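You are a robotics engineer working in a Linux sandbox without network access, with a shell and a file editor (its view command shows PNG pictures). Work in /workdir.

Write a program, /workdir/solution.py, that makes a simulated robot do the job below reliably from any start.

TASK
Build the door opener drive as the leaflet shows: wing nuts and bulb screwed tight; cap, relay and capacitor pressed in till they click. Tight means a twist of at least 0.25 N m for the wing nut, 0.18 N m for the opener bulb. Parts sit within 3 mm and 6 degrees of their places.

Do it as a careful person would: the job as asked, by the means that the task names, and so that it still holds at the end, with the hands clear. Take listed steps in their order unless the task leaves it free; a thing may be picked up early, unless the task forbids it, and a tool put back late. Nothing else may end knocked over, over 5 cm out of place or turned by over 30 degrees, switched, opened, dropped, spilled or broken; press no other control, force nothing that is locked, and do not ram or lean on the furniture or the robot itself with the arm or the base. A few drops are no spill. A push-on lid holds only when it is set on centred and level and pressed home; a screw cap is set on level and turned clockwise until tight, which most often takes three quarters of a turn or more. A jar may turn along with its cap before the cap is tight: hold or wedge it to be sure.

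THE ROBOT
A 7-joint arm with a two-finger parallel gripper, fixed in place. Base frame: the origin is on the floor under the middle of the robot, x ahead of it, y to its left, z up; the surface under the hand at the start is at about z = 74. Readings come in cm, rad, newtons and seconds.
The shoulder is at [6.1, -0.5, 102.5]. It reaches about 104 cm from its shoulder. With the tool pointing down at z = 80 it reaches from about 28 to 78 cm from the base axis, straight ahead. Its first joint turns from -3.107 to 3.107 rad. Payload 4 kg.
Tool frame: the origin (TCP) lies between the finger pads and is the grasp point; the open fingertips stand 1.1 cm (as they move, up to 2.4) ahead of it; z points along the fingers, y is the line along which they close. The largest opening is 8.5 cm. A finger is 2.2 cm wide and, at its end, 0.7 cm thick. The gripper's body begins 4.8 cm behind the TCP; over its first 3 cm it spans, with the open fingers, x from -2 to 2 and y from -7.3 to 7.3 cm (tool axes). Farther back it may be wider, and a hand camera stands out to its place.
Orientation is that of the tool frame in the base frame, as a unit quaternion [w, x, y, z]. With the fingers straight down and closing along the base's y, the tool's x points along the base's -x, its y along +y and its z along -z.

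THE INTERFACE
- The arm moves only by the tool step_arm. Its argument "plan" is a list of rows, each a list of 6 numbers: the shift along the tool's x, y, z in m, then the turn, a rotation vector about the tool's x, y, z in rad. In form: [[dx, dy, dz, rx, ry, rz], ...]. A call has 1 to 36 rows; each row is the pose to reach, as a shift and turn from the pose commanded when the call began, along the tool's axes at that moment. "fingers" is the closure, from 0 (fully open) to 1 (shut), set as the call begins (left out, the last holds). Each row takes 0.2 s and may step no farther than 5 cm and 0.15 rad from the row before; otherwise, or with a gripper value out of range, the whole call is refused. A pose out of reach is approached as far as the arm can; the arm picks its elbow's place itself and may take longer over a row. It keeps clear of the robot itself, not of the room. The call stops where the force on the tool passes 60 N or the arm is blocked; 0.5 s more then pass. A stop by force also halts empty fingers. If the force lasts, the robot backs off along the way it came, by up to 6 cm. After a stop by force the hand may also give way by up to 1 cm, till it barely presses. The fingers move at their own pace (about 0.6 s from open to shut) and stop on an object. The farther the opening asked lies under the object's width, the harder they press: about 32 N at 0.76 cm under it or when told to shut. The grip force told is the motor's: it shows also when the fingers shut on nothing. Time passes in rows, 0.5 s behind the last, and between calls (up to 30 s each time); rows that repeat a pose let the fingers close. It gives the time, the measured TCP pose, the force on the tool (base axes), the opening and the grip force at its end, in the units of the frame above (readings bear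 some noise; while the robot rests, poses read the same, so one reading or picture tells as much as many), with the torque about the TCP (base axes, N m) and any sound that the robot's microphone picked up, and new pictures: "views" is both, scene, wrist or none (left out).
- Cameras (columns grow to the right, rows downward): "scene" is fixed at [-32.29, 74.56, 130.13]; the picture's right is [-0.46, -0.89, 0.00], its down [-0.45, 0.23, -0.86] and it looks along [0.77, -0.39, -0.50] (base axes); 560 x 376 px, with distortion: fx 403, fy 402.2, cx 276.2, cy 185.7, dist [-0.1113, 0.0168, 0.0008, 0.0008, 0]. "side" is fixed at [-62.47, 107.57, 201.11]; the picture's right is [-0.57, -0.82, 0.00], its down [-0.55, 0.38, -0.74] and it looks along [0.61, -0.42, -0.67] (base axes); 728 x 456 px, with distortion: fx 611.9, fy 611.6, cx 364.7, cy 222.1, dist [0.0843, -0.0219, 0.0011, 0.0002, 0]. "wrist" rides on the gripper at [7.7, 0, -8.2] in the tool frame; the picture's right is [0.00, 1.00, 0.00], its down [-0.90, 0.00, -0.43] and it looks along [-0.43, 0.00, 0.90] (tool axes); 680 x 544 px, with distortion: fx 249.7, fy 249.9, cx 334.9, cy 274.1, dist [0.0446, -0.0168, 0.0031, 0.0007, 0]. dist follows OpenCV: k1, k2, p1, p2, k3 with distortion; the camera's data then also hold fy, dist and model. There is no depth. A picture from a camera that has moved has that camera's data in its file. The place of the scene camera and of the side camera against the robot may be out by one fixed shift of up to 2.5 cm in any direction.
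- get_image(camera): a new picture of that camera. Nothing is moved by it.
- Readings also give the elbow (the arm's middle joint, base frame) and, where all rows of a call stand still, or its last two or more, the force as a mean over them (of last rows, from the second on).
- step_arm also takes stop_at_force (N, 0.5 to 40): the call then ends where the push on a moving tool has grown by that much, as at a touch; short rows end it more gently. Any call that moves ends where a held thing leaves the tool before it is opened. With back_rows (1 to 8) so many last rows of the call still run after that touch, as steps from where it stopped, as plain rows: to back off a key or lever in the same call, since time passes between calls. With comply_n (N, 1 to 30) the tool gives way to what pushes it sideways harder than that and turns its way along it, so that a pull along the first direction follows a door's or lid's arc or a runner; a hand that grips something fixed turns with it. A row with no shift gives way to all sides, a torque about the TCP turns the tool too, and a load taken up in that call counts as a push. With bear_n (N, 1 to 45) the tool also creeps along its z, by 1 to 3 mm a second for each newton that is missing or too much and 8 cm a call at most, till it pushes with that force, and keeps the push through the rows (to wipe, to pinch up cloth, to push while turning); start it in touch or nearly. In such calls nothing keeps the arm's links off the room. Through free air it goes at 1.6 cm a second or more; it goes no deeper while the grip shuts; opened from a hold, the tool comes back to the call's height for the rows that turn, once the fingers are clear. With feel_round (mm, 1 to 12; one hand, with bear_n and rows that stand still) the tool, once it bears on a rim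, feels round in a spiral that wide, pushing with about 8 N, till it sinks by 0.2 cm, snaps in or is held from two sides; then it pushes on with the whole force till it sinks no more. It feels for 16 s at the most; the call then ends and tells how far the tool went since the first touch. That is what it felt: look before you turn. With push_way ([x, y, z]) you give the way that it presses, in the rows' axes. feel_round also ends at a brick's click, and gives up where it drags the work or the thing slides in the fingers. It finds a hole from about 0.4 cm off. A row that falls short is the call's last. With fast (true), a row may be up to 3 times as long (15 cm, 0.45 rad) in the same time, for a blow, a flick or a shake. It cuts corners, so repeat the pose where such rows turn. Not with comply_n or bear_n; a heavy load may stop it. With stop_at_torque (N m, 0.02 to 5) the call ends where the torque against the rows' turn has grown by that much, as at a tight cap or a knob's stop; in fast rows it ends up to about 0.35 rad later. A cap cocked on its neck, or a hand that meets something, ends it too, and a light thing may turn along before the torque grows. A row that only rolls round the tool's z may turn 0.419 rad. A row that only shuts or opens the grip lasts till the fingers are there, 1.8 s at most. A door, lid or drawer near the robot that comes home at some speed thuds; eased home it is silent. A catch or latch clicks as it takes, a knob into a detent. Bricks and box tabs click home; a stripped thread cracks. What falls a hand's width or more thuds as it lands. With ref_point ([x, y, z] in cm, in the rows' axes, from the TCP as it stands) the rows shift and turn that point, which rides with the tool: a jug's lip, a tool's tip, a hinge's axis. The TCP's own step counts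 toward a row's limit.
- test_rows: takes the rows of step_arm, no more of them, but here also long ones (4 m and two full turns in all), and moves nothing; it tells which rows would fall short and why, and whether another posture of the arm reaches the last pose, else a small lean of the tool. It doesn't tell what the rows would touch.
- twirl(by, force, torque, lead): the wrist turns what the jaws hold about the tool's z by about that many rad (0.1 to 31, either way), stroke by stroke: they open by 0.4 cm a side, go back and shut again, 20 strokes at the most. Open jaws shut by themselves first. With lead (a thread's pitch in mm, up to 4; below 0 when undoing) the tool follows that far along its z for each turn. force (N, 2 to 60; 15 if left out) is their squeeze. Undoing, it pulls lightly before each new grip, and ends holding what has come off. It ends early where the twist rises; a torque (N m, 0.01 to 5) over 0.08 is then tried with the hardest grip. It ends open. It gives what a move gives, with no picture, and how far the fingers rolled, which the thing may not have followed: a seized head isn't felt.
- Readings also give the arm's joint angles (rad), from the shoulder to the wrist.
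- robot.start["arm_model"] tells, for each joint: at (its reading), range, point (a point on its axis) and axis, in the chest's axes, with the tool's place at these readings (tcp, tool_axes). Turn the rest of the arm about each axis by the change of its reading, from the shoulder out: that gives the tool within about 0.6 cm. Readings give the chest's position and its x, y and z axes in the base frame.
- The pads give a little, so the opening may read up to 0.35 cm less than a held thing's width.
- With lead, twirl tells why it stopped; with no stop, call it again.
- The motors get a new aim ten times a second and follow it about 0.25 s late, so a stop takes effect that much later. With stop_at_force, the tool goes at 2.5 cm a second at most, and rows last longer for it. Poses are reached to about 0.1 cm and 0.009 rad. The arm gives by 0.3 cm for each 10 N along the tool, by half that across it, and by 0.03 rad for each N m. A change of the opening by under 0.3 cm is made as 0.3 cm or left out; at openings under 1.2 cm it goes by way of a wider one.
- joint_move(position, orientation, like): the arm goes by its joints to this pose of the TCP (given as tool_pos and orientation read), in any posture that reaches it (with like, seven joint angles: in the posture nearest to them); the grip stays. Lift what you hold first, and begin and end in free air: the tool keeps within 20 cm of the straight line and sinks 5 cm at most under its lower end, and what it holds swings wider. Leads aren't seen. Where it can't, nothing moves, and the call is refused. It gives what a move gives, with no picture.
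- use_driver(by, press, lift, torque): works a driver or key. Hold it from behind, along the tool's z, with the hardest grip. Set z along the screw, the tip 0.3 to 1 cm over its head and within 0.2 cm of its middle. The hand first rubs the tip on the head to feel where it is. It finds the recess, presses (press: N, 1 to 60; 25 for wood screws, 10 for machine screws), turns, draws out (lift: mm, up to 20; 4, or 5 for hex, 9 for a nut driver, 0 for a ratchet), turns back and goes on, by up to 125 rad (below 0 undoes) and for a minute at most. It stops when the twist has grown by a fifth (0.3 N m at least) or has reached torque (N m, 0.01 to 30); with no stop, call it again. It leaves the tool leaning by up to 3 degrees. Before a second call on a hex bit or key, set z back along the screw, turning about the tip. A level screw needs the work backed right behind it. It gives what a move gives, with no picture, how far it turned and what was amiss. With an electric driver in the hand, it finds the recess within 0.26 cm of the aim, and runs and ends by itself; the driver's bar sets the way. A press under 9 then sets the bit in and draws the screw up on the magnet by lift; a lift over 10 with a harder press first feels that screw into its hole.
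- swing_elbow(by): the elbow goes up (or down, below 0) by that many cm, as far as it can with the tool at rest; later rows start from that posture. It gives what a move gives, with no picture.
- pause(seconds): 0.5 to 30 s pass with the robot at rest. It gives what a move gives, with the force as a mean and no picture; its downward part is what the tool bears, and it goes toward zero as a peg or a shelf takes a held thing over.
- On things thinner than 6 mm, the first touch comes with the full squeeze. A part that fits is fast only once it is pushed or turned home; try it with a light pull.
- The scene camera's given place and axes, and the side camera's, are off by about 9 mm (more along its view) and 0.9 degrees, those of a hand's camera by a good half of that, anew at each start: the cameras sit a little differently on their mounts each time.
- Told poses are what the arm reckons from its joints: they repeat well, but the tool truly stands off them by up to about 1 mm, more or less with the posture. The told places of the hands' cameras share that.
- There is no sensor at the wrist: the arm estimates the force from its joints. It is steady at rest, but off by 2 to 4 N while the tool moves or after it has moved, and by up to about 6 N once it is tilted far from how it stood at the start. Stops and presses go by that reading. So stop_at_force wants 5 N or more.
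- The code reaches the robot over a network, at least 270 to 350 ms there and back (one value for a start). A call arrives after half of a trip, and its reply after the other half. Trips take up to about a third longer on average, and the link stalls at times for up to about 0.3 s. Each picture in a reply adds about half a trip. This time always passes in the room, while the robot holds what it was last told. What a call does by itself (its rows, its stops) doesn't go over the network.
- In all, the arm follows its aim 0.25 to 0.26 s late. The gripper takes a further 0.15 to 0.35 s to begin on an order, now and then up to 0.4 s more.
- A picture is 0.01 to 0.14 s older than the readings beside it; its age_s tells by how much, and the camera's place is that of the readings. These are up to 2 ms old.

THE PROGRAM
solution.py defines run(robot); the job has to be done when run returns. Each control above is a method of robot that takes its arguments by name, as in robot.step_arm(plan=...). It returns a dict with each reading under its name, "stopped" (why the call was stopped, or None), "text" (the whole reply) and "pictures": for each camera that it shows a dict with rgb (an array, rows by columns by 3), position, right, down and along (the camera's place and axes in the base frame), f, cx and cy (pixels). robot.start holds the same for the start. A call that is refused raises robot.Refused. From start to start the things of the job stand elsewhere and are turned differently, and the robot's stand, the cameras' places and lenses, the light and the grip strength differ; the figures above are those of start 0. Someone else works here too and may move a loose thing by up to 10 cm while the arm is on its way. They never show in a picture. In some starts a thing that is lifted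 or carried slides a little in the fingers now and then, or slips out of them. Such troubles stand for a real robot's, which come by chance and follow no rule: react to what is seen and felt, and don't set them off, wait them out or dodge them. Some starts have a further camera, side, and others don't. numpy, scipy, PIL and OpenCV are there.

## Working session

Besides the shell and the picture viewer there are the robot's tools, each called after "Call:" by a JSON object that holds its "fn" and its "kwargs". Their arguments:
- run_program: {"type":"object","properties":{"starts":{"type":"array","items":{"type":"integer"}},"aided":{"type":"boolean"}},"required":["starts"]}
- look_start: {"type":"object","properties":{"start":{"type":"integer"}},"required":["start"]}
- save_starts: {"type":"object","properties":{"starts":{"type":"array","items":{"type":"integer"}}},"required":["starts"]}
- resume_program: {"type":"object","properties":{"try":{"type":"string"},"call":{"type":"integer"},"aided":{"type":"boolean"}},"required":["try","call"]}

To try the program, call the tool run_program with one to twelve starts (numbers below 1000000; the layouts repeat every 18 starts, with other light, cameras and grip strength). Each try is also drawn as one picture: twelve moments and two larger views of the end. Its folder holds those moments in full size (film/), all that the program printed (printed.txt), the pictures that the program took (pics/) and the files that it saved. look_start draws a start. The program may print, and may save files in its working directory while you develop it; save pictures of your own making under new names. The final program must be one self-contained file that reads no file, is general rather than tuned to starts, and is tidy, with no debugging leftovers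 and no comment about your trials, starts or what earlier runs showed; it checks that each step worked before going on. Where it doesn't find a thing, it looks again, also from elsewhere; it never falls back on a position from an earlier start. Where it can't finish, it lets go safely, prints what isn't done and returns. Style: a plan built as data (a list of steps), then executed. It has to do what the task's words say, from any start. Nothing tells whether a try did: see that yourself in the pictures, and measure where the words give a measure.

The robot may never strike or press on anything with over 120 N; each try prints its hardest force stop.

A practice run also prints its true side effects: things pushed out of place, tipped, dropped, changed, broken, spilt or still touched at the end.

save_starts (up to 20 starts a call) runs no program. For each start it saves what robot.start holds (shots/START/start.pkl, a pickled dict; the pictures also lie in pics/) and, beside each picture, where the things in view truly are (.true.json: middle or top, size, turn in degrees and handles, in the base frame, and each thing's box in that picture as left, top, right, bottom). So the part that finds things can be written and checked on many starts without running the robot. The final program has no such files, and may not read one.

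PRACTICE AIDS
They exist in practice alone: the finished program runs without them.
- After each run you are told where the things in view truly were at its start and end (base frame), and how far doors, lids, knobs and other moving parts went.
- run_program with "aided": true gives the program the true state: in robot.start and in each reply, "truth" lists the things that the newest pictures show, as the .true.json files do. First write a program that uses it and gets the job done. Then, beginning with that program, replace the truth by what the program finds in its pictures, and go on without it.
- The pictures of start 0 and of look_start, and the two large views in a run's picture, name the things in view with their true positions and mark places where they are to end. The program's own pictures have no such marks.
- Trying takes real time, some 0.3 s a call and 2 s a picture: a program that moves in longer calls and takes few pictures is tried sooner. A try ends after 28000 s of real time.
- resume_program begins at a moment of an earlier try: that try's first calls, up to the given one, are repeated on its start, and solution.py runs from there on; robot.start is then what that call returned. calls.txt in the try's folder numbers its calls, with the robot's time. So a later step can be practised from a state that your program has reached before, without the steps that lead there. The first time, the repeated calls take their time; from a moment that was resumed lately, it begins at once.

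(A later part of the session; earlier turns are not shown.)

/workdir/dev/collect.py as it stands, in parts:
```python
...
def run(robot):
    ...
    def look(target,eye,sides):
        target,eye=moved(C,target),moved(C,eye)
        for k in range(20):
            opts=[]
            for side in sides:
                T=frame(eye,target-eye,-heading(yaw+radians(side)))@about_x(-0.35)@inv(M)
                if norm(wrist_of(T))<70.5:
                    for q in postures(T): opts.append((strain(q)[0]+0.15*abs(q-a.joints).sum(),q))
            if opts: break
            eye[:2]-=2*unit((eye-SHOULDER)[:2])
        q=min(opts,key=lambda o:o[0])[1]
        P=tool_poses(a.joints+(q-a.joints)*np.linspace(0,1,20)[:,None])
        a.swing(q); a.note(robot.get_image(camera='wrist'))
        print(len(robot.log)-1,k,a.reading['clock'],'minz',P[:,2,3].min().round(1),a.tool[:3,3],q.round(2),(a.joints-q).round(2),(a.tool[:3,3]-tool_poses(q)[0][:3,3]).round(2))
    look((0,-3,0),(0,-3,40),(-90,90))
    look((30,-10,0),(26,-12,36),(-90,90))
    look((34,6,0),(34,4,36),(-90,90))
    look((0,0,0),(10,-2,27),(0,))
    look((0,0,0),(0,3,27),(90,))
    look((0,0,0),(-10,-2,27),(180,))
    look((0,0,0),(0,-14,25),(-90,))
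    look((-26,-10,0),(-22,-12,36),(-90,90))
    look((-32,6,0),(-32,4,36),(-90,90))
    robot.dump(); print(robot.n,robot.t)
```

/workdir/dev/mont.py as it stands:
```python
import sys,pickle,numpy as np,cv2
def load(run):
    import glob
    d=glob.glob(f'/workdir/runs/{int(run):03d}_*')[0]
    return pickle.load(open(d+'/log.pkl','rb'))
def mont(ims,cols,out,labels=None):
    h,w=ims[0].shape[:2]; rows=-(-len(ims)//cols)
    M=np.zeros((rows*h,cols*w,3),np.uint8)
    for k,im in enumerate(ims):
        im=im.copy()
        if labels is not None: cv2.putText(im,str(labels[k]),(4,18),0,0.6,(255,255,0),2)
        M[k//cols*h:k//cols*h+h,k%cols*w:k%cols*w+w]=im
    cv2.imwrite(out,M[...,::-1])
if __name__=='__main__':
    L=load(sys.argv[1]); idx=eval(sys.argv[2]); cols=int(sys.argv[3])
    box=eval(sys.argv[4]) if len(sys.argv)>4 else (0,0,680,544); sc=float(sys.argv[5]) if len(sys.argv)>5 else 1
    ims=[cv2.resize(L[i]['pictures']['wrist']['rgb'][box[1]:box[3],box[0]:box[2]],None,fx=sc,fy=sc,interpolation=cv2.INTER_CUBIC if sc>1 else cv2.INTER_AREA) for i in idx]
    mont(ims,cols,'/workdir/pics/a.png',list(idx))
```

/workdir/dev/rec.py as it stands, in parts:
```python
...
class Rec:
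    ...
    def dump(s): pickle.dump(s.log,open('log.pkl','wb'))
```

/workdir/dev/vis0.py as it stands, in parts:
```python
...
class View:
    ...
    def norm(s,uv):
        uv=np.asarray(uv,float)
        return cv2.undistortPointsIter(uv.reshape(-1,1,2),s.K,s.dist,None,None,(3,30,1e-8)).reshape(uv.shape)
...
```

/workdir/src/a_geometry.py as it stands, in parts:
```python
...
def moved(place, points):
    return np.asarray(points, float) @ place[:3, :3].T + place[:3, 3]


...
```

Call:
{"fn": "run_program", "kwargs": {"starts": [0,1,2,3,4,5,6,7,8], "aided": true}}

```text
start 0: the program crashed; ended at 9 s after 2 calls; force stops 0; side effects: none; picture: runs/024_start0/film.png
truly, at the start (base frame, cm): flanged bearing middle [27.2, 35.0, 75.0], turned 139.0 degrees; flanged bearing middle [30.5, 53.8, 75.0], turned -141.0 degrees; drive shaft middle [34.3, 62.6, 80.4], turned -45.0 degrees; nylon gear middle [22.2, 48.1, 75.6], turned -57.0 degrees; shaft spacer middle [25.9, 56.7, 74.6], turned -46.0 degrees; bearing bridge middle [20.8, 66.8, 75.3], turned 45.0 degrees; chain sprocket middle [86.0, 23.8, 74.8], turned 173.0 degrees; control board middle [76.5, 38.7, 74.8], turned 48.0 degrees; wing nut middle [73.8, 9.5, 75.0], turned -16.0 degrees; wing nut middle [62.0, 6.1, 75.0], turned -3.0 degrees; shaft cap middle [56.1, 14.5, 74.8], turned 127.0 degrees; motor capacitor middle [38.2, 22.2, 75.7], turned 173.0 degrees; motor relay middle [52.5, 6.6, 75.5], turned 165.0 degrees; opener bulb middle [46.3, 15.0, 75.9], turned -107.0 degrees; opener chassis middle [44.5, 37.5, 78.6], turned -45.0 degrees
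truly, at the end (base frame, cm): flanged bearing middle [27.2, 35.0, 75.0], turned 139.0 degrees; flanged bearing middle [30.5, 53.8, 75.0], turned -141.0 degrees; drive shaft middle [34.3, 62.6, 80.4], turned -45.0 degrees; nylon gear middle [22.2, 48.1, 75.6], turned -57.0 degrees; shaft spacer middle [25.9, 56.7, 74.6], turned -46.0 degrees; bearing bridge middle [20.8, 66.8, 75.3], turned 45.0 degrees; chain sprocket middle [86.0, 23.8, 74.8], turned 173.0 degrees; control board middle [76.5, 38.7, 74.8], turned 48.0 degrees; wing nut middle [73.8, 9.5, 75.0], turned -16.0 degrees; wing nut middle [62.0, 6.1, 75.0], turned -3.0 degrees; shaft cap middle [56.1, 14.5, 74.8], turned 127.0 degrees; motor capacitor middle [38.2, 22.2, 75.7], turned 173.0 degrees; motor relay middle [52.5, 6.6, 75.5], turned 165.0 degrees; opener bulb middle [46.3, 15.0, 75.9], turned -107.0 degrees; opener chassis middle [44.5, 37.5, 78.6], turned -45.0 degrees
Traceback (most recent call last):
  File "<string>", line 23, in run
  File "<string>", line 21, in look
  File "<string>", line 13, in note
KeyError: 'orientation'

start 1: the program crashed; ended at 6 s after 2 calls; force stops 0; side effects: none; picture: runs/024_start1/film.png
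truly, at the start (base frame, cm): flanged bearing middle [74.4, 5.6, 75.0], turned 109.0 degrees; flanged bearing middle [66.1, 1.9, 75.0], turned 13.0 degrees; drive shaft middle [80.3, -16.6, 80.4], turned -135.0 degrees; nylon gear middle [52.6, -4.1, 75.6], turned -117.0 degrees; shaft spacer middle [67.4, -7.1, 74.6], turned 91.0 degrees; bearing bridge middle [84.5, -3.2, 75.3], turned -45.0 degrees; chain sprocket middle [25.5, -34.4, 74.8], turned 76.0 degrees; control board middle [33.8, -55.2, 75.1], turned -59.0 degrees; wing nut middle [20.3, -55.0, 75.0], turned -113.0 degrees; wing nut middle [47.8, -56.8, 75.0], turned -123.0 degrees; shaft cap middle [38.0, -22.0, 74.8], turned -101.0 degrees; motor capacitor middle [22.8, -61.5, 75.7], turned -123.0 degrees; motor relay middle [40.1, -64.5, 75.5], turned 94.0 degrees; opener bulb middle [35.1, -41.3, 75.9], turned -155.0 degrees
truly, at the end (base frame, cm): flanged bearing middle [74.4, 5.6, 75.0], turned 109.0 degrees; flanged bearing middle [66.1, 1.9, 75.0], turned 13.0 degrees; drive shaft middle [80.3, -16.6, 80.4], turned -135.0 degrees; nylon gear middle [52.6, -4.1, 75.6], turned -117.0 degrees; shaft spacer middle [67.4, -7.1, 74.6], turned 91.0 degrees; bearing bridge middle [84.5, -3.2, 75.3], turned -45.0 degrees; chain sprocket middle [25.5, -34.4, 74.8], turned 76.0 degrees; control board middle [33.8, -55.2, 75.1], turned -59.0 degrees; wing nut middle [20.3, -55.0, 75.0], turned -113.0 degrees; wing nut middle [47.8, -56.8, 75.0], turned -123.0 degrees; shaft cap middle [38.0, -22.0, 74.8], turned -101.0 degrees; motor capacitor middle [22.8, -61.5, 75.7], turned -123.0 degrees; motor relay middle [40.1, -64.5, 75.5], turned 94.0 degrees; opener bulb middle [35.1, -41.3, 75.9],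 turned -155.0 degrees; opener chassis middle [55.2, -26.9, 78.6], turned -135.0 degrees
Traceback (most recent call last):
  File "<string>", line 23, in run
  File "<string>", line 21, in look
  File "<string>", line 13, in note
KeyError: 'orientation'

start 2: the program crashed; ended at 9 s after 2 calls; force stops 0; side effects: none; picture: runs/024_start2/film.png
truly, at the start (base frame, cm): flanged bearing middle [67.5, -3.0, 75.0], turned 120.0 degrees; flanged bearing middle [41.7, -11.2, 75.0], turned -161.0 degrees; drive shaft middle [73.2, -16.6, 80.4], turned -135.0 degrees; nylon gear middle [68.9, 9.0, 75.6], turned -48.0 degrees; shaft spacer middle [49.2, -4.0, 74.6], turned -37.0 degrees; bearing bridge middle [77.4, -3.2, 75.3], turned -45.0 degrees; chain sprocket middle [40.0, -73.5, 74.8], turned 39.0 degrees; control board middle [36.7, -54.6, 75.8], turned -143.0 degrees; wing nut middle [28.7, -26.7, 75.0], turned 18.0 degrees; wing nut middle [48.4, -46.9, 75.0], turned -137.0 degrees; shaft cap middle [33.7, -46.6, 74.8], turned 94.0 degrees; motor capacitor middle [23.0, -38.1, 75.7], turned -166.0 degrees; motor relay middle [7.9, -55.4, 75.5], turned -89.0 degrees; opener bulb middle [11.1, -35.6, 75.9], turned 149.0 degrees; opener chassis middle [48.1, -26.9, 78.6], turned -135.0 degrees
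truly, at the end (base frame, cm): flanged bearing middle [67.5, -3.0, 75.0], turned 120.0 degrees; flanged bearing middle [41.7, -11.2, 75.0], turned -161.0 degrees; drive shaft middle [73.2, -16.6, 80.4], turned -135.0 degrees; nylon gear middle [68.9, 9.0, 75.6], turned -48.0 degrees; shaft spacer middle [49.2, -4.0, 74.6], turned -37.0 degrees; bearing bridge middle [77.4, -3.2, 75.3], turned -45.0 degrees; chain sprocket middle [40.0, -73.5, 74.8], turned 39.0 degrees; control board middle [36.7, -54.6, 75.8], turned -143.0 degrees; wing nut middle [28.7, -26.7, 75.0], turned 18.0 degrees; wing nut middle [48.4, -46.9, 75.0], turned -137.0 degrees; shaft cap middle [33.7, -46.6, 74.8], turned 94.0 degrees; motor capacitor middle [23.0, -38.1, 75.7], turned -166.0 degrees; motor relay middle [7.9, -55.4, 75.5], turned -89.0 degrees; opener bulb middle [11.1, -35.6, 75.9], turned 149.0 degrees; opener chassis middle [48.1, -26.9, 78.6], turned -135.0 degrees
Traceback (most recent call last):
  File "<string>", line 23, in run
  File "<string>", line 21, in look
  File "<string>", line 13, in note
KeyError: 'orientation'

start 3: the program crashed; ended at 7 s after 2 calls; force stops 0; side effects: none; picture: runs/024_start3/film.png
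truly, at the start (base frame, cm): flanged bearing middle [10.7, 46.4, 75.0], turned 59.0 degrees; flanged bearing middle [35.3, 25.3, 75.0], turned 42.0 degrees; drive shaft middle [37.8, 59.1, 80.4], turned -45.0 degrees; nylon gear middle [10.1, 66.5, 75.6], turned -68.0 degrees; shaft spacer middle [29.1, 32.8, 74.6], turned 0.0 degrees; bearing bridge middle [24.6, 62.9, 75.3], turned 50.0 degrees; chain sprocket middle [63.3, -0.8, 74.8], turned -121.0 degrees; control board middle [76.4, -8.9, 74.8], turned -123.0 degrees; wing nut middle [61.8, 13.1, 75.0], turned 38.0 degrees; wing nut middle [74.2, 8.8, 75.0], turned -179.0 degrees; shaft cap middle [78.0, 25.0, 74.8], turned -11.0 degrees; motor capacitor middle [82.1, 36.6, 75.7], turned 87.0 degrees; motor relay middle [75.7, 1.9, 75.5], turned -168.0 degrees; opener bulb middle [43.0, 15.5, 75.9], turned 132.0 degrees; opener chassis middle [48.1, 34.0, 78.6], turned -45.0 degrees
truly, at the end (base frame, cm): flanged bearing middle [10.7, 46.4, 75.0], turned 59.0 degrees; flanged bearing middle [35.3, 25.3, 75.0], turned 42.0 degrees; drive shaft middle [37.8, 59.1, 80.4], turned -45.0 degrees; nylon gear middle [10.1, 66.5, 75.6], turned -68.0 degrees; shaft spacer middle [29.1, 32.8, 74.6], turned 0.0 degrees; bearing bridge middle [24.6, 62.9, 75.3], turned 50.0 degrees; chain sprocket middle [63.3, -0.8, 74.8], turned -121.0 degrees; control board middle [76.4, -8.9, 74.8], turned -123.0 degrees; wing nut middle [61.8, 13.1, 75.0], turned 38.0 degrees; wing nut middle [74.2, 8.8, 75.0], turned -179.0 degrees; shaft cap middle [78.0, 25.0, 74.8], turned -11.0 degrees; motor capacitor middle [82.1, 36.6, 75.7], turned 87.0 degrees; motor relay middle [75.7, 1.9, 75.5], turned -168.0 degrees; opener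 bulb middle [43.0, 15.5, 75.9], turned 132.0 degrees; opener chassis middle [48.1, 34.0, 78.6], turned -45.0 degrees
Traceback (most recent call last):
  File "<string>", line 23, in run
  File "<string>", line 21, in look
  File "<string>", line 13, in note
KeyError: 'orientation'

start 4: the program crashed; ended at 9 s after 2 calls; force stops 0; side effects: none; picture: runs/024_start4/film.png
truly, at the start (base frame, cm): flanged bearing middle [21.5, 36.9, 75.0], turned -20.0 degrees; flanged bearing middle [7.3, 70.0, 75.0], turned 34.0 degrees; drive shaft middle [30.7, 66.1, 80.4], turned -45.0 degrees; nylon gear middle [13.2, 55.3, 75.6], turned -14.0 degrees; shaft spacer middle [45.6, 58.6, 74.6], turned -84.0 degrees; bearing bridge middle [17.3, 70.4, 75.3], turned 45.0 degrees; chain sprocket middle [57.3, 27.7, 74.8], turned -139.0 degrees; control board middle [63.5, 7.2, 74.8], turned -54.0 degrees; wing nut middle [51.6, 4.6, 75.0], turned 49.0 degrees; wing nut middle [59.4, 19.5, 75.0], turned 137.0 degrees; shaft cap middle [41.2, 17.2, 74.8], turned 87.0 degrees; motor capacitor middle [73.6, 12.9, 75.7], turned -14.0 degrees; motor relay middle [68.3, 16.8, 75.5], turned -135.0 degrees; opener bulb middle [51.2, 14.0, 75.9], turned -62.0 degrees
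truly, at the end (base frame, cm): flanged bearing middle [21.5, 36.9, 75.0], turned -20.0 degrees; flanged bearing middle [7.3, 70.0, 75.0], turned 34.0 degrees; drive shaft middle [30.7, 66.1, 80.4], turned -45.0 degrees; nylon gear middle [13.2, 55.3, 75.6], turned -14.0 degrees; shaft spacer middle [45.6, 58.6, 74.6], turned -84.0 degrees; bearing bridge middle [17.3, 70.4, 75.3], turned 45.0 degrees; chain sprocket middle [57.3, 27.7, 74.8], turned -139.0 degrees; control board middle [63.5, 7.2, 74.8], turned -54.0 degrees; wing nut middle [51.6, 4.6, 75.0], turned 49.0 degrees; wing nut middle [59.4, 19.5, 75.0], turned 137.0 degrees; shaft cap middle [41.2, 17.2, 74.8], turned 87.0 degrees; motor capacitor middle [73.6, 12.9, 75.7], turned -14.0 degrees; motor relay middle [68.3, 16.8, 75.5], turned -135.0 degrees; opener bulb middle [51.2, 14.0, 75.9], turned -62.0 degrees; opener chassis middle [41.0, 41.0, 78.6], turned -45.0 degrees
Traceback (most recent call last):
  File "<string>", line 23, in run
  File "<string>", line 21, in look
  File "<string>", line 13, in note
KeyError: 'orientation'

start 5: the program crashed; ended at 8 s after 2 calls; force stops 0; side effects: none; picture: runs/024_start5/film.png
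truly, at the start (base frame, cm): flanged bearing middle [22.7, 43.0, 75.0], turned 102.0 degrees; flanged bearing middle [43.1, 60.5, 75.0], turned -41.0 degrees; drive shaft middle [37.8, 59.0, 80.4], turned -45.0 degrees; nylon gear middle [28.7, 51.8, 75.6], turned 19.0 degrees; shaft spacer middle [13.2, 63.2, 74.6], turned 59.0 degrees; bearing bridge middle [24.4, 63.3, 75.3], turned 45.0 degrees; chain sprocket middle [63.9, 39.8, 74.8], turned 45.0 degrees; control board middle [73.3, 10.0, 74.8], turned -6.0 degrees; wing nut middle [48.7, 9.3, 75.0], turned 137.0 degrees; wing nut middle [37.7, 18.6, 75.0], turned 130.0 degrees; shaft cap middle [57.2, -2.8, 74.8], turned 69.0 degrees; motor capacitor middle [62.1, 4.1, 75.7], turned -97.0 degrees; motor relay middle [79.3, -2.5, 75.5], turned -159.0 degrees; opener bulb middle [85.3, 26.9, 75.9], turned 171.0 degrees
truly, at the end (base frame, cm): flanged bearing middle [22.7, 43.0, 75.0], turned 102.0 degrees; flanged bearing middle [43.1, 60.5, 75.0], turned -41.0 degrees; drive shaft middle [37.8, 59.0, 80.4], turned -45.0 degrees; nylon gear middle [28.7, 51.8, 75.6], turned 19.0 degrees; shaft spacer middle [13.2, 63.2, 74.6], turned 59.0 degrees; bearing bridge middle [24.4, 63.3, 75.3], turned 45.0 degrees; chain sprocket middle [63.9, 39.8, 74.8], turned 45.0 degrees; control board middle [73.3, 10.0, 74.8], turned -6.0 degrees; wing nut middle [48.7, 9.3, 75.0], turned 137.0 degrees; wing nut middle [37.7, 18.6, 75.0], turned 130.0 degrees; shaft cap middle [57.2, -2.8, 74.8], turned 69.0 degrees; motor capacitor middle [62.1, 4.1, 75.7], turned -97.0 degrees; motor relay middle [79.3, -2.5, 75.5], turned -159.0 degrees; opener bulb middle [85.3, 26.9, 75.9], turned 171.0 degrees; opener chassis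 middle [48.1, 33.9, 78.6], turned -45.0 degrees
Traceback (most recent call last):
  File "<string>", line 23, in run
  File "<string>", line 21, in look
  File "<string>", line 13, in note
KeyError: 'orientation'

start 6: the program crashed; ended at 7 s after 2 calls; force stops 0; side effects: none; picture: runs/024_start6/film.png
truly, at the start (base frame, cm): flanged bearing middle [20.4, 52.0, 75.0], turned 19.0 degrees; flanged bearing middle [23.1, 58.1, 75.0], turned -53.0 degrees; drive shaft middle [30.7, 66.1, 80.4], turned -45.0 degrees; nylon gear middle [47.0, 56.5, 75.6], turned 68.0 degrees; shaft spacer middle [29.1, 58.6, 74.6], turned -38.0 degrees; bearing bridge middle [17.3, 70.4, 75.3], turned 45.0 degrees; chain sprocket middle [60.0, 45.9, 74.8], turned 107.0 degrees; control board middle [77.7, 10.4, 74.8], turned -169.0 degrees; wing nut middle [81.6, 37.9, 75.0], turned -94.0 degrees; wing nut middle [57.4, 18.5, 75.0], turned -153.0 degrees; shaft cap middle [73.7, 0.1, 74.8], turned -36.0 degrees; motor capacitor middle [42.2, 18.2, 75.7], turned -159.0 degrees; motor relay middle [66.0, 37.4, 75.5], turned 103.0 degrees; opener bulb middle [60.8, 5.9, 75.9], turned -132.0 degrees; opener chassis middle [41.0, 41.0, 78.6], turned -45.0 degrees
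truly, at the end (base frame, cm): flanged bearing middle [20.4, 52.0, 75.0], turned 19.0 degrees; flanged bearing middle [23.1, 58.1, 75.0], turned -53.0 degrees; drive shaft middle [30.7, 66.1, 80.4], turned -45.0 degrees; nylon gear middle [47.0, 56.5, 75.6], turned 68.0 degrees; shaft spacer middle [29.1, 58.6, 74.6], turned -38.0 degrees; bearing bridge middle [17.3, 70.4, 75.3], turned 45.0 degrees; chain sprocket middle [60.0, 45.9, 74.8], turned 107.0 degrees; control board middle [77.7, 10.4, 74.8], turned -169.0 degrees; wing nut middle [81.6, 37.9, 75.0], turned -94.0 degrees; wing nut middle [57.4, 18.5, 75.0], turned -153.0 degrees; shaft cap middle [73.7, 0.1, 74.8], turned -36.0 degrees; motor capacitor middle [42.2, 18.2, 75.7], turned -159.0 degrees; motor relay middle [66.0, 37.4, 75.5], turned 103.0 degrees; opener bulb middle [60.8, 5.9, 75.9], turned -132.0 degrees; opener chassis middle [41.0, 41.0, 78.6], turned -45.0 degrees
Traceback (most recent call last):
  File "<string>", line 23, in run
  File "<string>", line 21, in look
  File "<string>", line 13, in note
KeyError: 'orientation'

start 7: the program crashed; ended at 8 s after 2 calls; force stops 0; side effects: none; picture: runs/024_start7/film.png
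truly, at the start (base frame, cm): flanged bearing middle [34.2, 27.5, 75.0], turned -98.0 degrees; flanged bearing middle [33.4, 19.6, 75.0], turned -141.0 degrees; drive shaft middle [30.8, 66.1, 80.4], turned -45.0 degrees; nylon gear middle [17.1, 41.9, 75.6], turned -76.0 degrees; shaft spacer middle [29.9, 73.0, 74.6], turned 133.0 degrees; bearing bridge middle [17.3, 70.4, 75.3], turned 45.0 degrees; chain sprocket middle [43.2, 16.8, 74.8], turned 86.0 degrees; control board middle [57.4, 23.1, 74.8], turned 110.0 degrees; wing nut middle [72.3, 31.3, 75.0], turned 56.0 degrees; wing nut middle [47.5, 7.9, 75.0], turned 168.0 degrees; shaft cap middle [63.5, 17.2, 74.8], turned 54.0 degrees; motor capacitor middle [53.8, 3.3, 75.7], turned -85.0 degrees; motor relay middle [59.7, 11.3, 75.5], turned 167.0 degrees; opener bulb middle [83.3, 34.8, 75.9], turned -127.0 degrees; opener chassis middle [41.0, 41.0, 78.6], turned -45.0 degrees
truly, at the end (base frame, cm): flanged bearing middle [34.2, 27.5, 75.0], turned -98.0 degrees; flanged bearing middle [33.4, 19.6, 75.0], turned -141.0 degrees; drive shaft middle [30.8, 66.1, 80.4], turned -45.0 degrees; nylon gear middle [17.1, 41.9, 75.6], turned -76.0 degrees; shaft spacer middle [29.9, 73.0, 74.6], turned 133.0 degrees; bearing bridge middle [17.3, 70.4, 75.3], turned 45.0 degrees; chain sprocket middle [43.2, 16.8, 74.8], turned 86.0 degrees; control board middle [57.4, 23.1, 74.8], turned 110.0 degrees; wing nut middle [72.3, 31.3, 75.0], turned 56.0 degrees; wing nut middle [47.5, 7.9, 75.0], turned 168.0 degrees; shaft cap middle [63.5, 17.2, 74.8], turned 54.0 degrees; motor capacitor middle [53.8, 3.3, 75.7], turned -85.0 degrees; motor relay middle [59.7, 11.3, 75.5], turned 167.0 degrees; opener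 bulb middle [83.3, 34.8, 75.9], turned -127.0 degrees; opener chassis middle [41.0, 41.0, 78.6], turned -45.0 degrees; leaflet middle [61.7, 60.1, 87.3], turned -34.0 degrees
Traceback (most recent call last):
  File "<string>", line 23, in run
  File "<string>", line 21, in look
  File "<string>", line 13, in note
KeyError: 'orientation'

start 8: the program crashed; ended at 7 s after 2 calls; force stops 0; side effects: none; picture: runs/024_start8/film.png
truly, at the start (base frame, cm): flanged bearing middle [33.4, 71.9, 75.0], turned 180.0 degrees; flanged bearing middle [35.9, 19.8, 75.0], turned -16.0 degrees; drive shaft middle [30.8, 59.0, 80.4], turned -45.0 degrees; nylon gear middle [12.8, 38.2, 75.6], turned -90.0 degrees; shaft spacer middle [15.1, 51.4, 74.6], turned 9.0 degrees; bearing bridge middle [17.3, 63.3, 75.3], turned 45.0 degrees; chain sprocket middle [66.8, -12.2, 74.8], turned -152.0 degrees; control board middle [62.0, 3.9, 74.8], turned -58.0 degrees; wing nut middle [76.8, 29.6, 75.0], turned -103.0 degrees; wing nut middle [70.7, 0.8, 75.0], turned -135.0 degrees; shaft cap middle [64.2, 14.3, 74.8], turned -137.0 degrees; motor capacitor middle [57.6, 18.9, 75.7], turned 34.0 degrees; motor relay middle [64.9, 29.6, 75.5], turned -143.0 degrees; opener bulb middle [42.7, 9.1, 75.9], turned 142.0 degrees; opener chassis middle [41.0, 33.9, 78.6], turned -45.0 degrees; leaflet middle [58.9, 58.2, 87.3], turned -39.0 degrees
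truly, at the end (base frame, cm): flanged bearing middle [33.4, 71.9, 75.0], turned 180.0 degrees; flanged bearing middle [35.9, 19.8, 75.0], turned -16.0 degrees; drive shaft middle [30.8, 59.0, 80.4], turned -45.0 degrees; nylon gear middle [12.8, 38.2, 75.6], turned -90.0 degrees; shaft spacer middle [15.1, 51.4, 74.6], turned 9.0 degrees; bearing bridge middle [17.3, 63.3, 75.3], turned 45.0 degrees; chain sprocket middle [66.8, -12.2, 74.8], turned -152.0 degrees; control board middle [62.0, 3.9, 74.8], turned -58.0 degrees; wing nut middle [76.8, 29.6, 75.0], turned -103.0 degrees; wing nut middle [70.7, 0.8, 75.0], turned -135.0 degrees; shaft cap middle [64.2, 14.3, 74.8], turned -137.0 degrees; motor capacitor middle [57.6, 18.9, 75.7], turned 34.0 degrees; motor relay middle [64.9, 29.6, 75.5], turned -143.0 degrees; opener bulb middle [42.7, 9.1, 75.9], turned 142.0 degrees; opener chassis middle [41.0, 33.9, 78.6], turned -45.0 degrees
Traceback (most recent call last):
  File "<string>", line 23, in run
  File "<string>", line 21, in look
  File "<string>", line 13, in note
KeyError: 'orientation'
```

```bash
cd /workdir; sed -i "s/a.note(robot.get_image(camera='wrist'))/a.rows([a.tool],views='wrist')/" dev/collect.py; rm -rf runs/024_*
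```

```text
(no output)
```

Call:
{"fn": "run_program", "kwargs": {"starts": [1], "aided": true}}

```text
start 1: the program ran to its end; ended at 57 s after 18 calls; force stops 0; side effects: none; picture: runs/025_start1/film.png
truly, at the start (base frame, cm): flanged bearing middle [74.4, 5.6, 75.0], turned 109.0 degrees; flanged bearing middle [66.1, 1.9, 75.0], turned 13.0 degrees; drive shaft middle [80.3, -16.6, 80.4], turned -135.0 degrees; nylon gear middle [52.6, -4.1, 75.6], turned -117.0 degrees; shaft spacer middle [67.4, -7.1, 74.6], turned 91.0 degrees; bearing bridge middle [84.5, -3.2, 75.3], turned -45.0 degrees; chain sprocket middle [25.5, -34.4, 74.8], turned 76.0 degrees; control board middle [33.8, -55.2, 75.1], turned -59.0 degrees; wing nut middle [20.3, -55.0, 75.0], turned -113.0 degrees; wing nut middle [47.8, -56.8, 75.0], turned -123.0 degrees; shaft cap middle [38.0, -22.0, 74.8], turned -101.0 degrees; motor capacitor middle [22.8, -61.5, 75.7], turned -123.0 degrees; motor relay middle [40.1, -64.5, 75.5], turned 94.0 degrees; opener bulb middle [35.1, -41.3, 75.9], turned -155.0 degrees
truly, at the end (base frame, cm): flanged bearing middle [74.4, 5.6, 75.0], turned 109.0 degrees; flanged bearing middle [66.1, 1.9, 75.0], turned 13.0 degrees; drive shaft middle [80.3, -16.6, 80.4], turned -135.0 degrees; nylon gear middle [52.6, -4.1, 75.6], turned -117.0 degrees; shaft spacer middle [67.4, -7.1, 74.6], turned 91.0 degrees; bearing bridge middle [84.5, -3.2, 75.3], turned -45.0 degrees; chain sprocket middle [25.5, -34.4, 74.8], turned 76.0 degrees; control board middle [33.8, -55.2, 75.1], turned -59.0 degrees; wing nut middle [20.3, -55.0, 75.0], turned -113.0 degrees; wing nut middle [47.8, -56.8, 75.0], turned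 -123.0 degrees; shaft cap middle [38.0, -22.0, 74.8], turned -101.0 degrees; motor capacitor middle [22.8, -61.5, 75.7], turned -123.0 degrees; motor relay middle [40.1, -64.5, 75.5], turned 94.0 degrees; opener bulb middle [35.1, -41.3, 75.9], turned -155.0 degrees; opener chassis middle [55.2, -26.9, 78.6], turned -135.0 degrees
1 0 6.6 minz 105.2 [ 47.96 -19.95 105.2 ] [-0.42  0.31  0.    1.47  0.04  1.27 -0.37] [-0.01 -0.    0.    0.   -0.   -0.   -0.  ] [0.01 0.01 0.01]
2 0 10.5 minz 100.9 [ 22.83 -33.05 100.85] [-1.04  0.08  0.    1.93  0.08  0.97  0.23] [ 0.09 -0.01  0.1   0.01 -0.01 -0.    0.01] [-0.01  0.   -0.03]
3 0 14.1 minz 100.8 [ 29.21 -49.32 100.83] [-1.16  0.49  0.    1.34 -0.06  1.17  0.4 ] [ 0.03 -0.    0.04  0.   -0.02  0.    0.02] [-0.   -0.01  0.01]
4 0 21.9 minz 95.2 [ 53.59 -26.22  95.19] [-0.64  0.55  0.    1.46 -0.29  1.04 -1.57] [ 0.02  0.    0.04 -0.   -0.02  0.01  0.02] [ 0.   -0.04  0.03]
5 0 27.7 minz 93.0 [ 51.58 -23.52  93.03] [-0.48  0.59  0.    1.43 -0.01  1.14 -0.3 ] [ 0.   -0.    0.01 -0.   -0.01  0.    0.  ] [0.04 0.03 0.02]
6 0 33.6 minz 93.1 [ 54.18 -25.59  95.17] [-0.34  0.66  0.    1.26  0.28  1.28  1.03] [-0.02 -0.   -0.03 -0.    0.02  0.   -0.01] [-0.02  0.01  0.01]
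7 0 40.1 minz 94.5 [ 52.45 -24.46  94.75] [-0.39  0.37  0.    1.83  0.29  0.57  2.53] [-0.02 -0.   -0.02 -0.    0.    0.    0.  ] [ 0.01 -0.03  0.04]
8 0 45.1 minz 94.8 [ 67.91  -7.56 101.68] [-0.18  0.79  0.    0.77 -0.11  1.55  2.54] [-0.02 -0.01 -0.05  0.01  0.04 -0.01 -0.02] [-0.08 -0.01  0.04]
9 1 56.9 minz 100.6 [ 74.42  -2.51 100.57] [ 0.01  0.87  0.    0.67  0.11  1.45 -0.81] [ 0.    0.    0.03 -0.01 -0.02  0.01  0.01] [ 0.01 -0.02  0.01]
18 18.258351802825928
```

```bash
cd /workdir; python3 dev/mont.py 25 "range(1,10)" 3 "(0,0,680,470)" 0.8
```

```text
(no output)
```

View /workdir/pics/a.png

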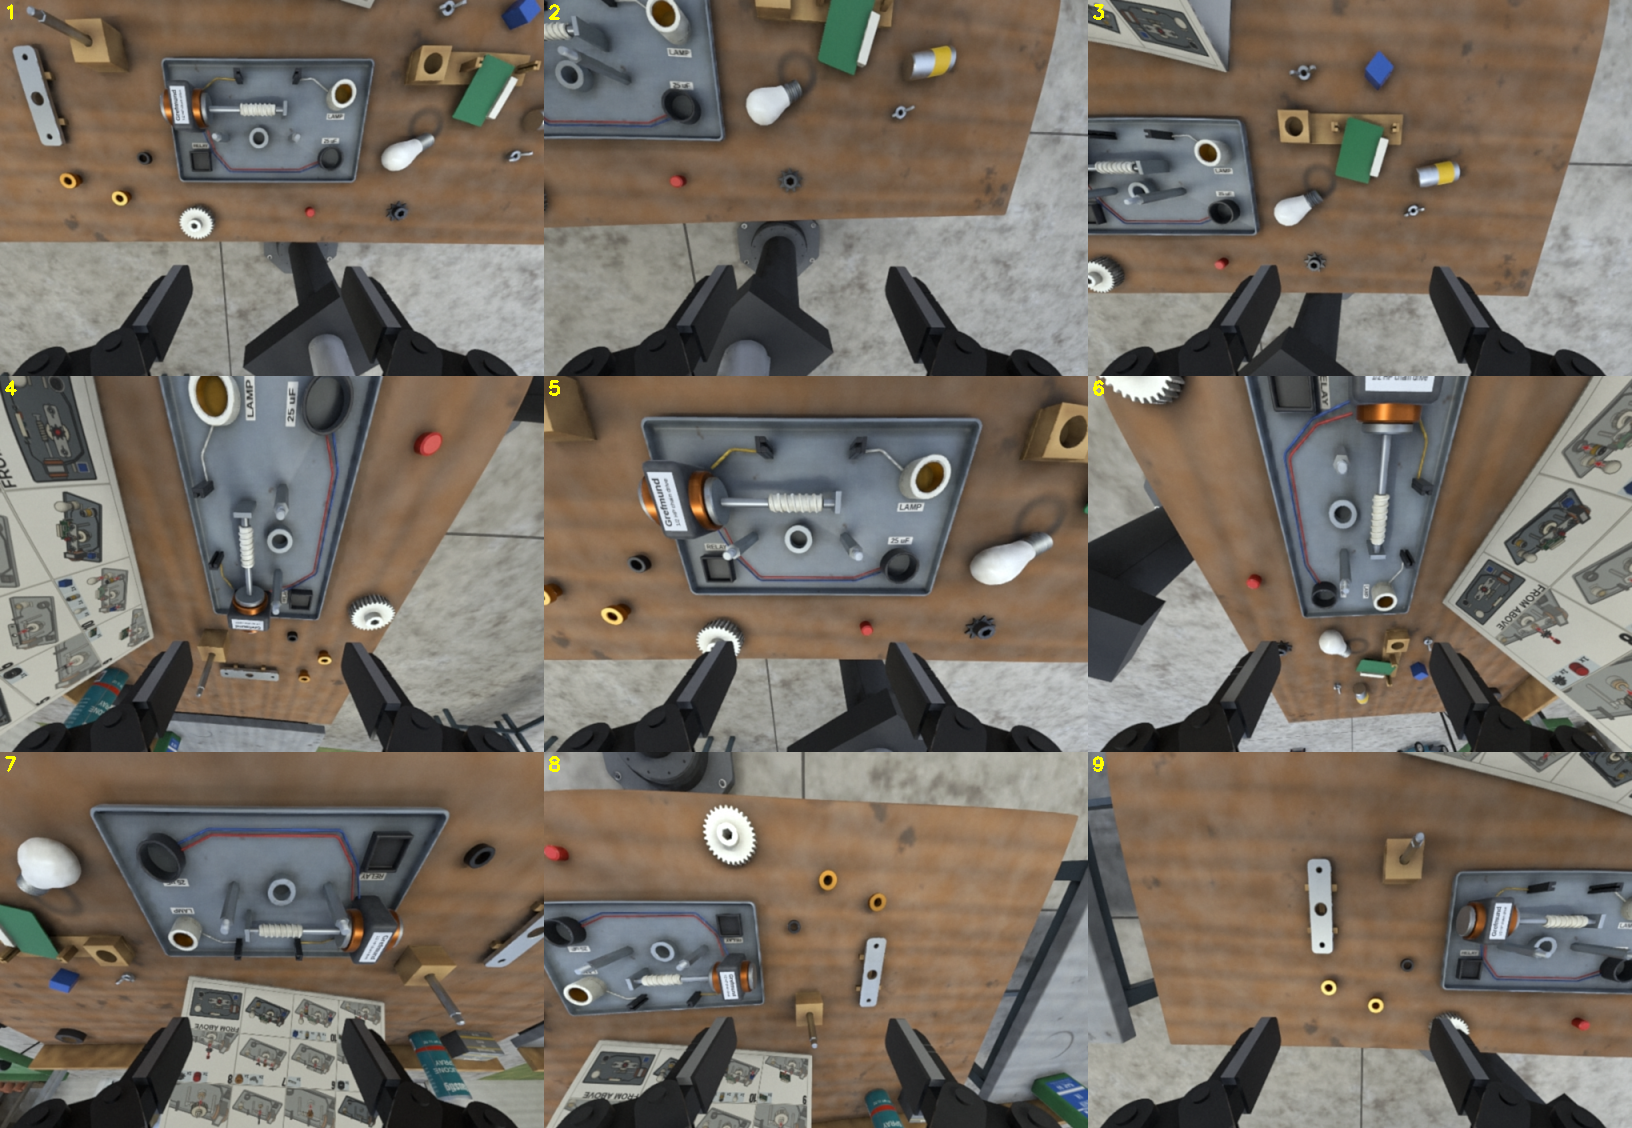

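```bash
cd /workdir; python3 - <<'E'
s=open('dev/collect.py').read()
s=s.replace("        print(len(robot.log)-1,k","        if 0: print(len(robot.log)-1,k")
s=s.replace("    robot.dump(); print","""    T={(t['name'],round(t['centre'][0]),round(t['centre'][1])):t for r in robot.log for t in r['truth']}
    P=sorted([moved(inv(C),t['centre']).tolist() for t in T.values() if not any(k in t['name'] for k in ('chassis','leaflet'))])
    for i,p in enumerate(P):
        if abs(p[0])>55 or p[1]>22: continue
        up=p[1]>8 or i%2 or norm(moved(C,p)[:2])>72
        try: look((p[0],p[1],1),(p[0]+3*(i%3-1),p[1]-(3 if up else 7),26),(90,) if up else (-90,))
        except Setback as e: print(e)
    robot.dump(); print""")
open('dev/collect.py','w').write(s)
E
```

```text
(no output)
```

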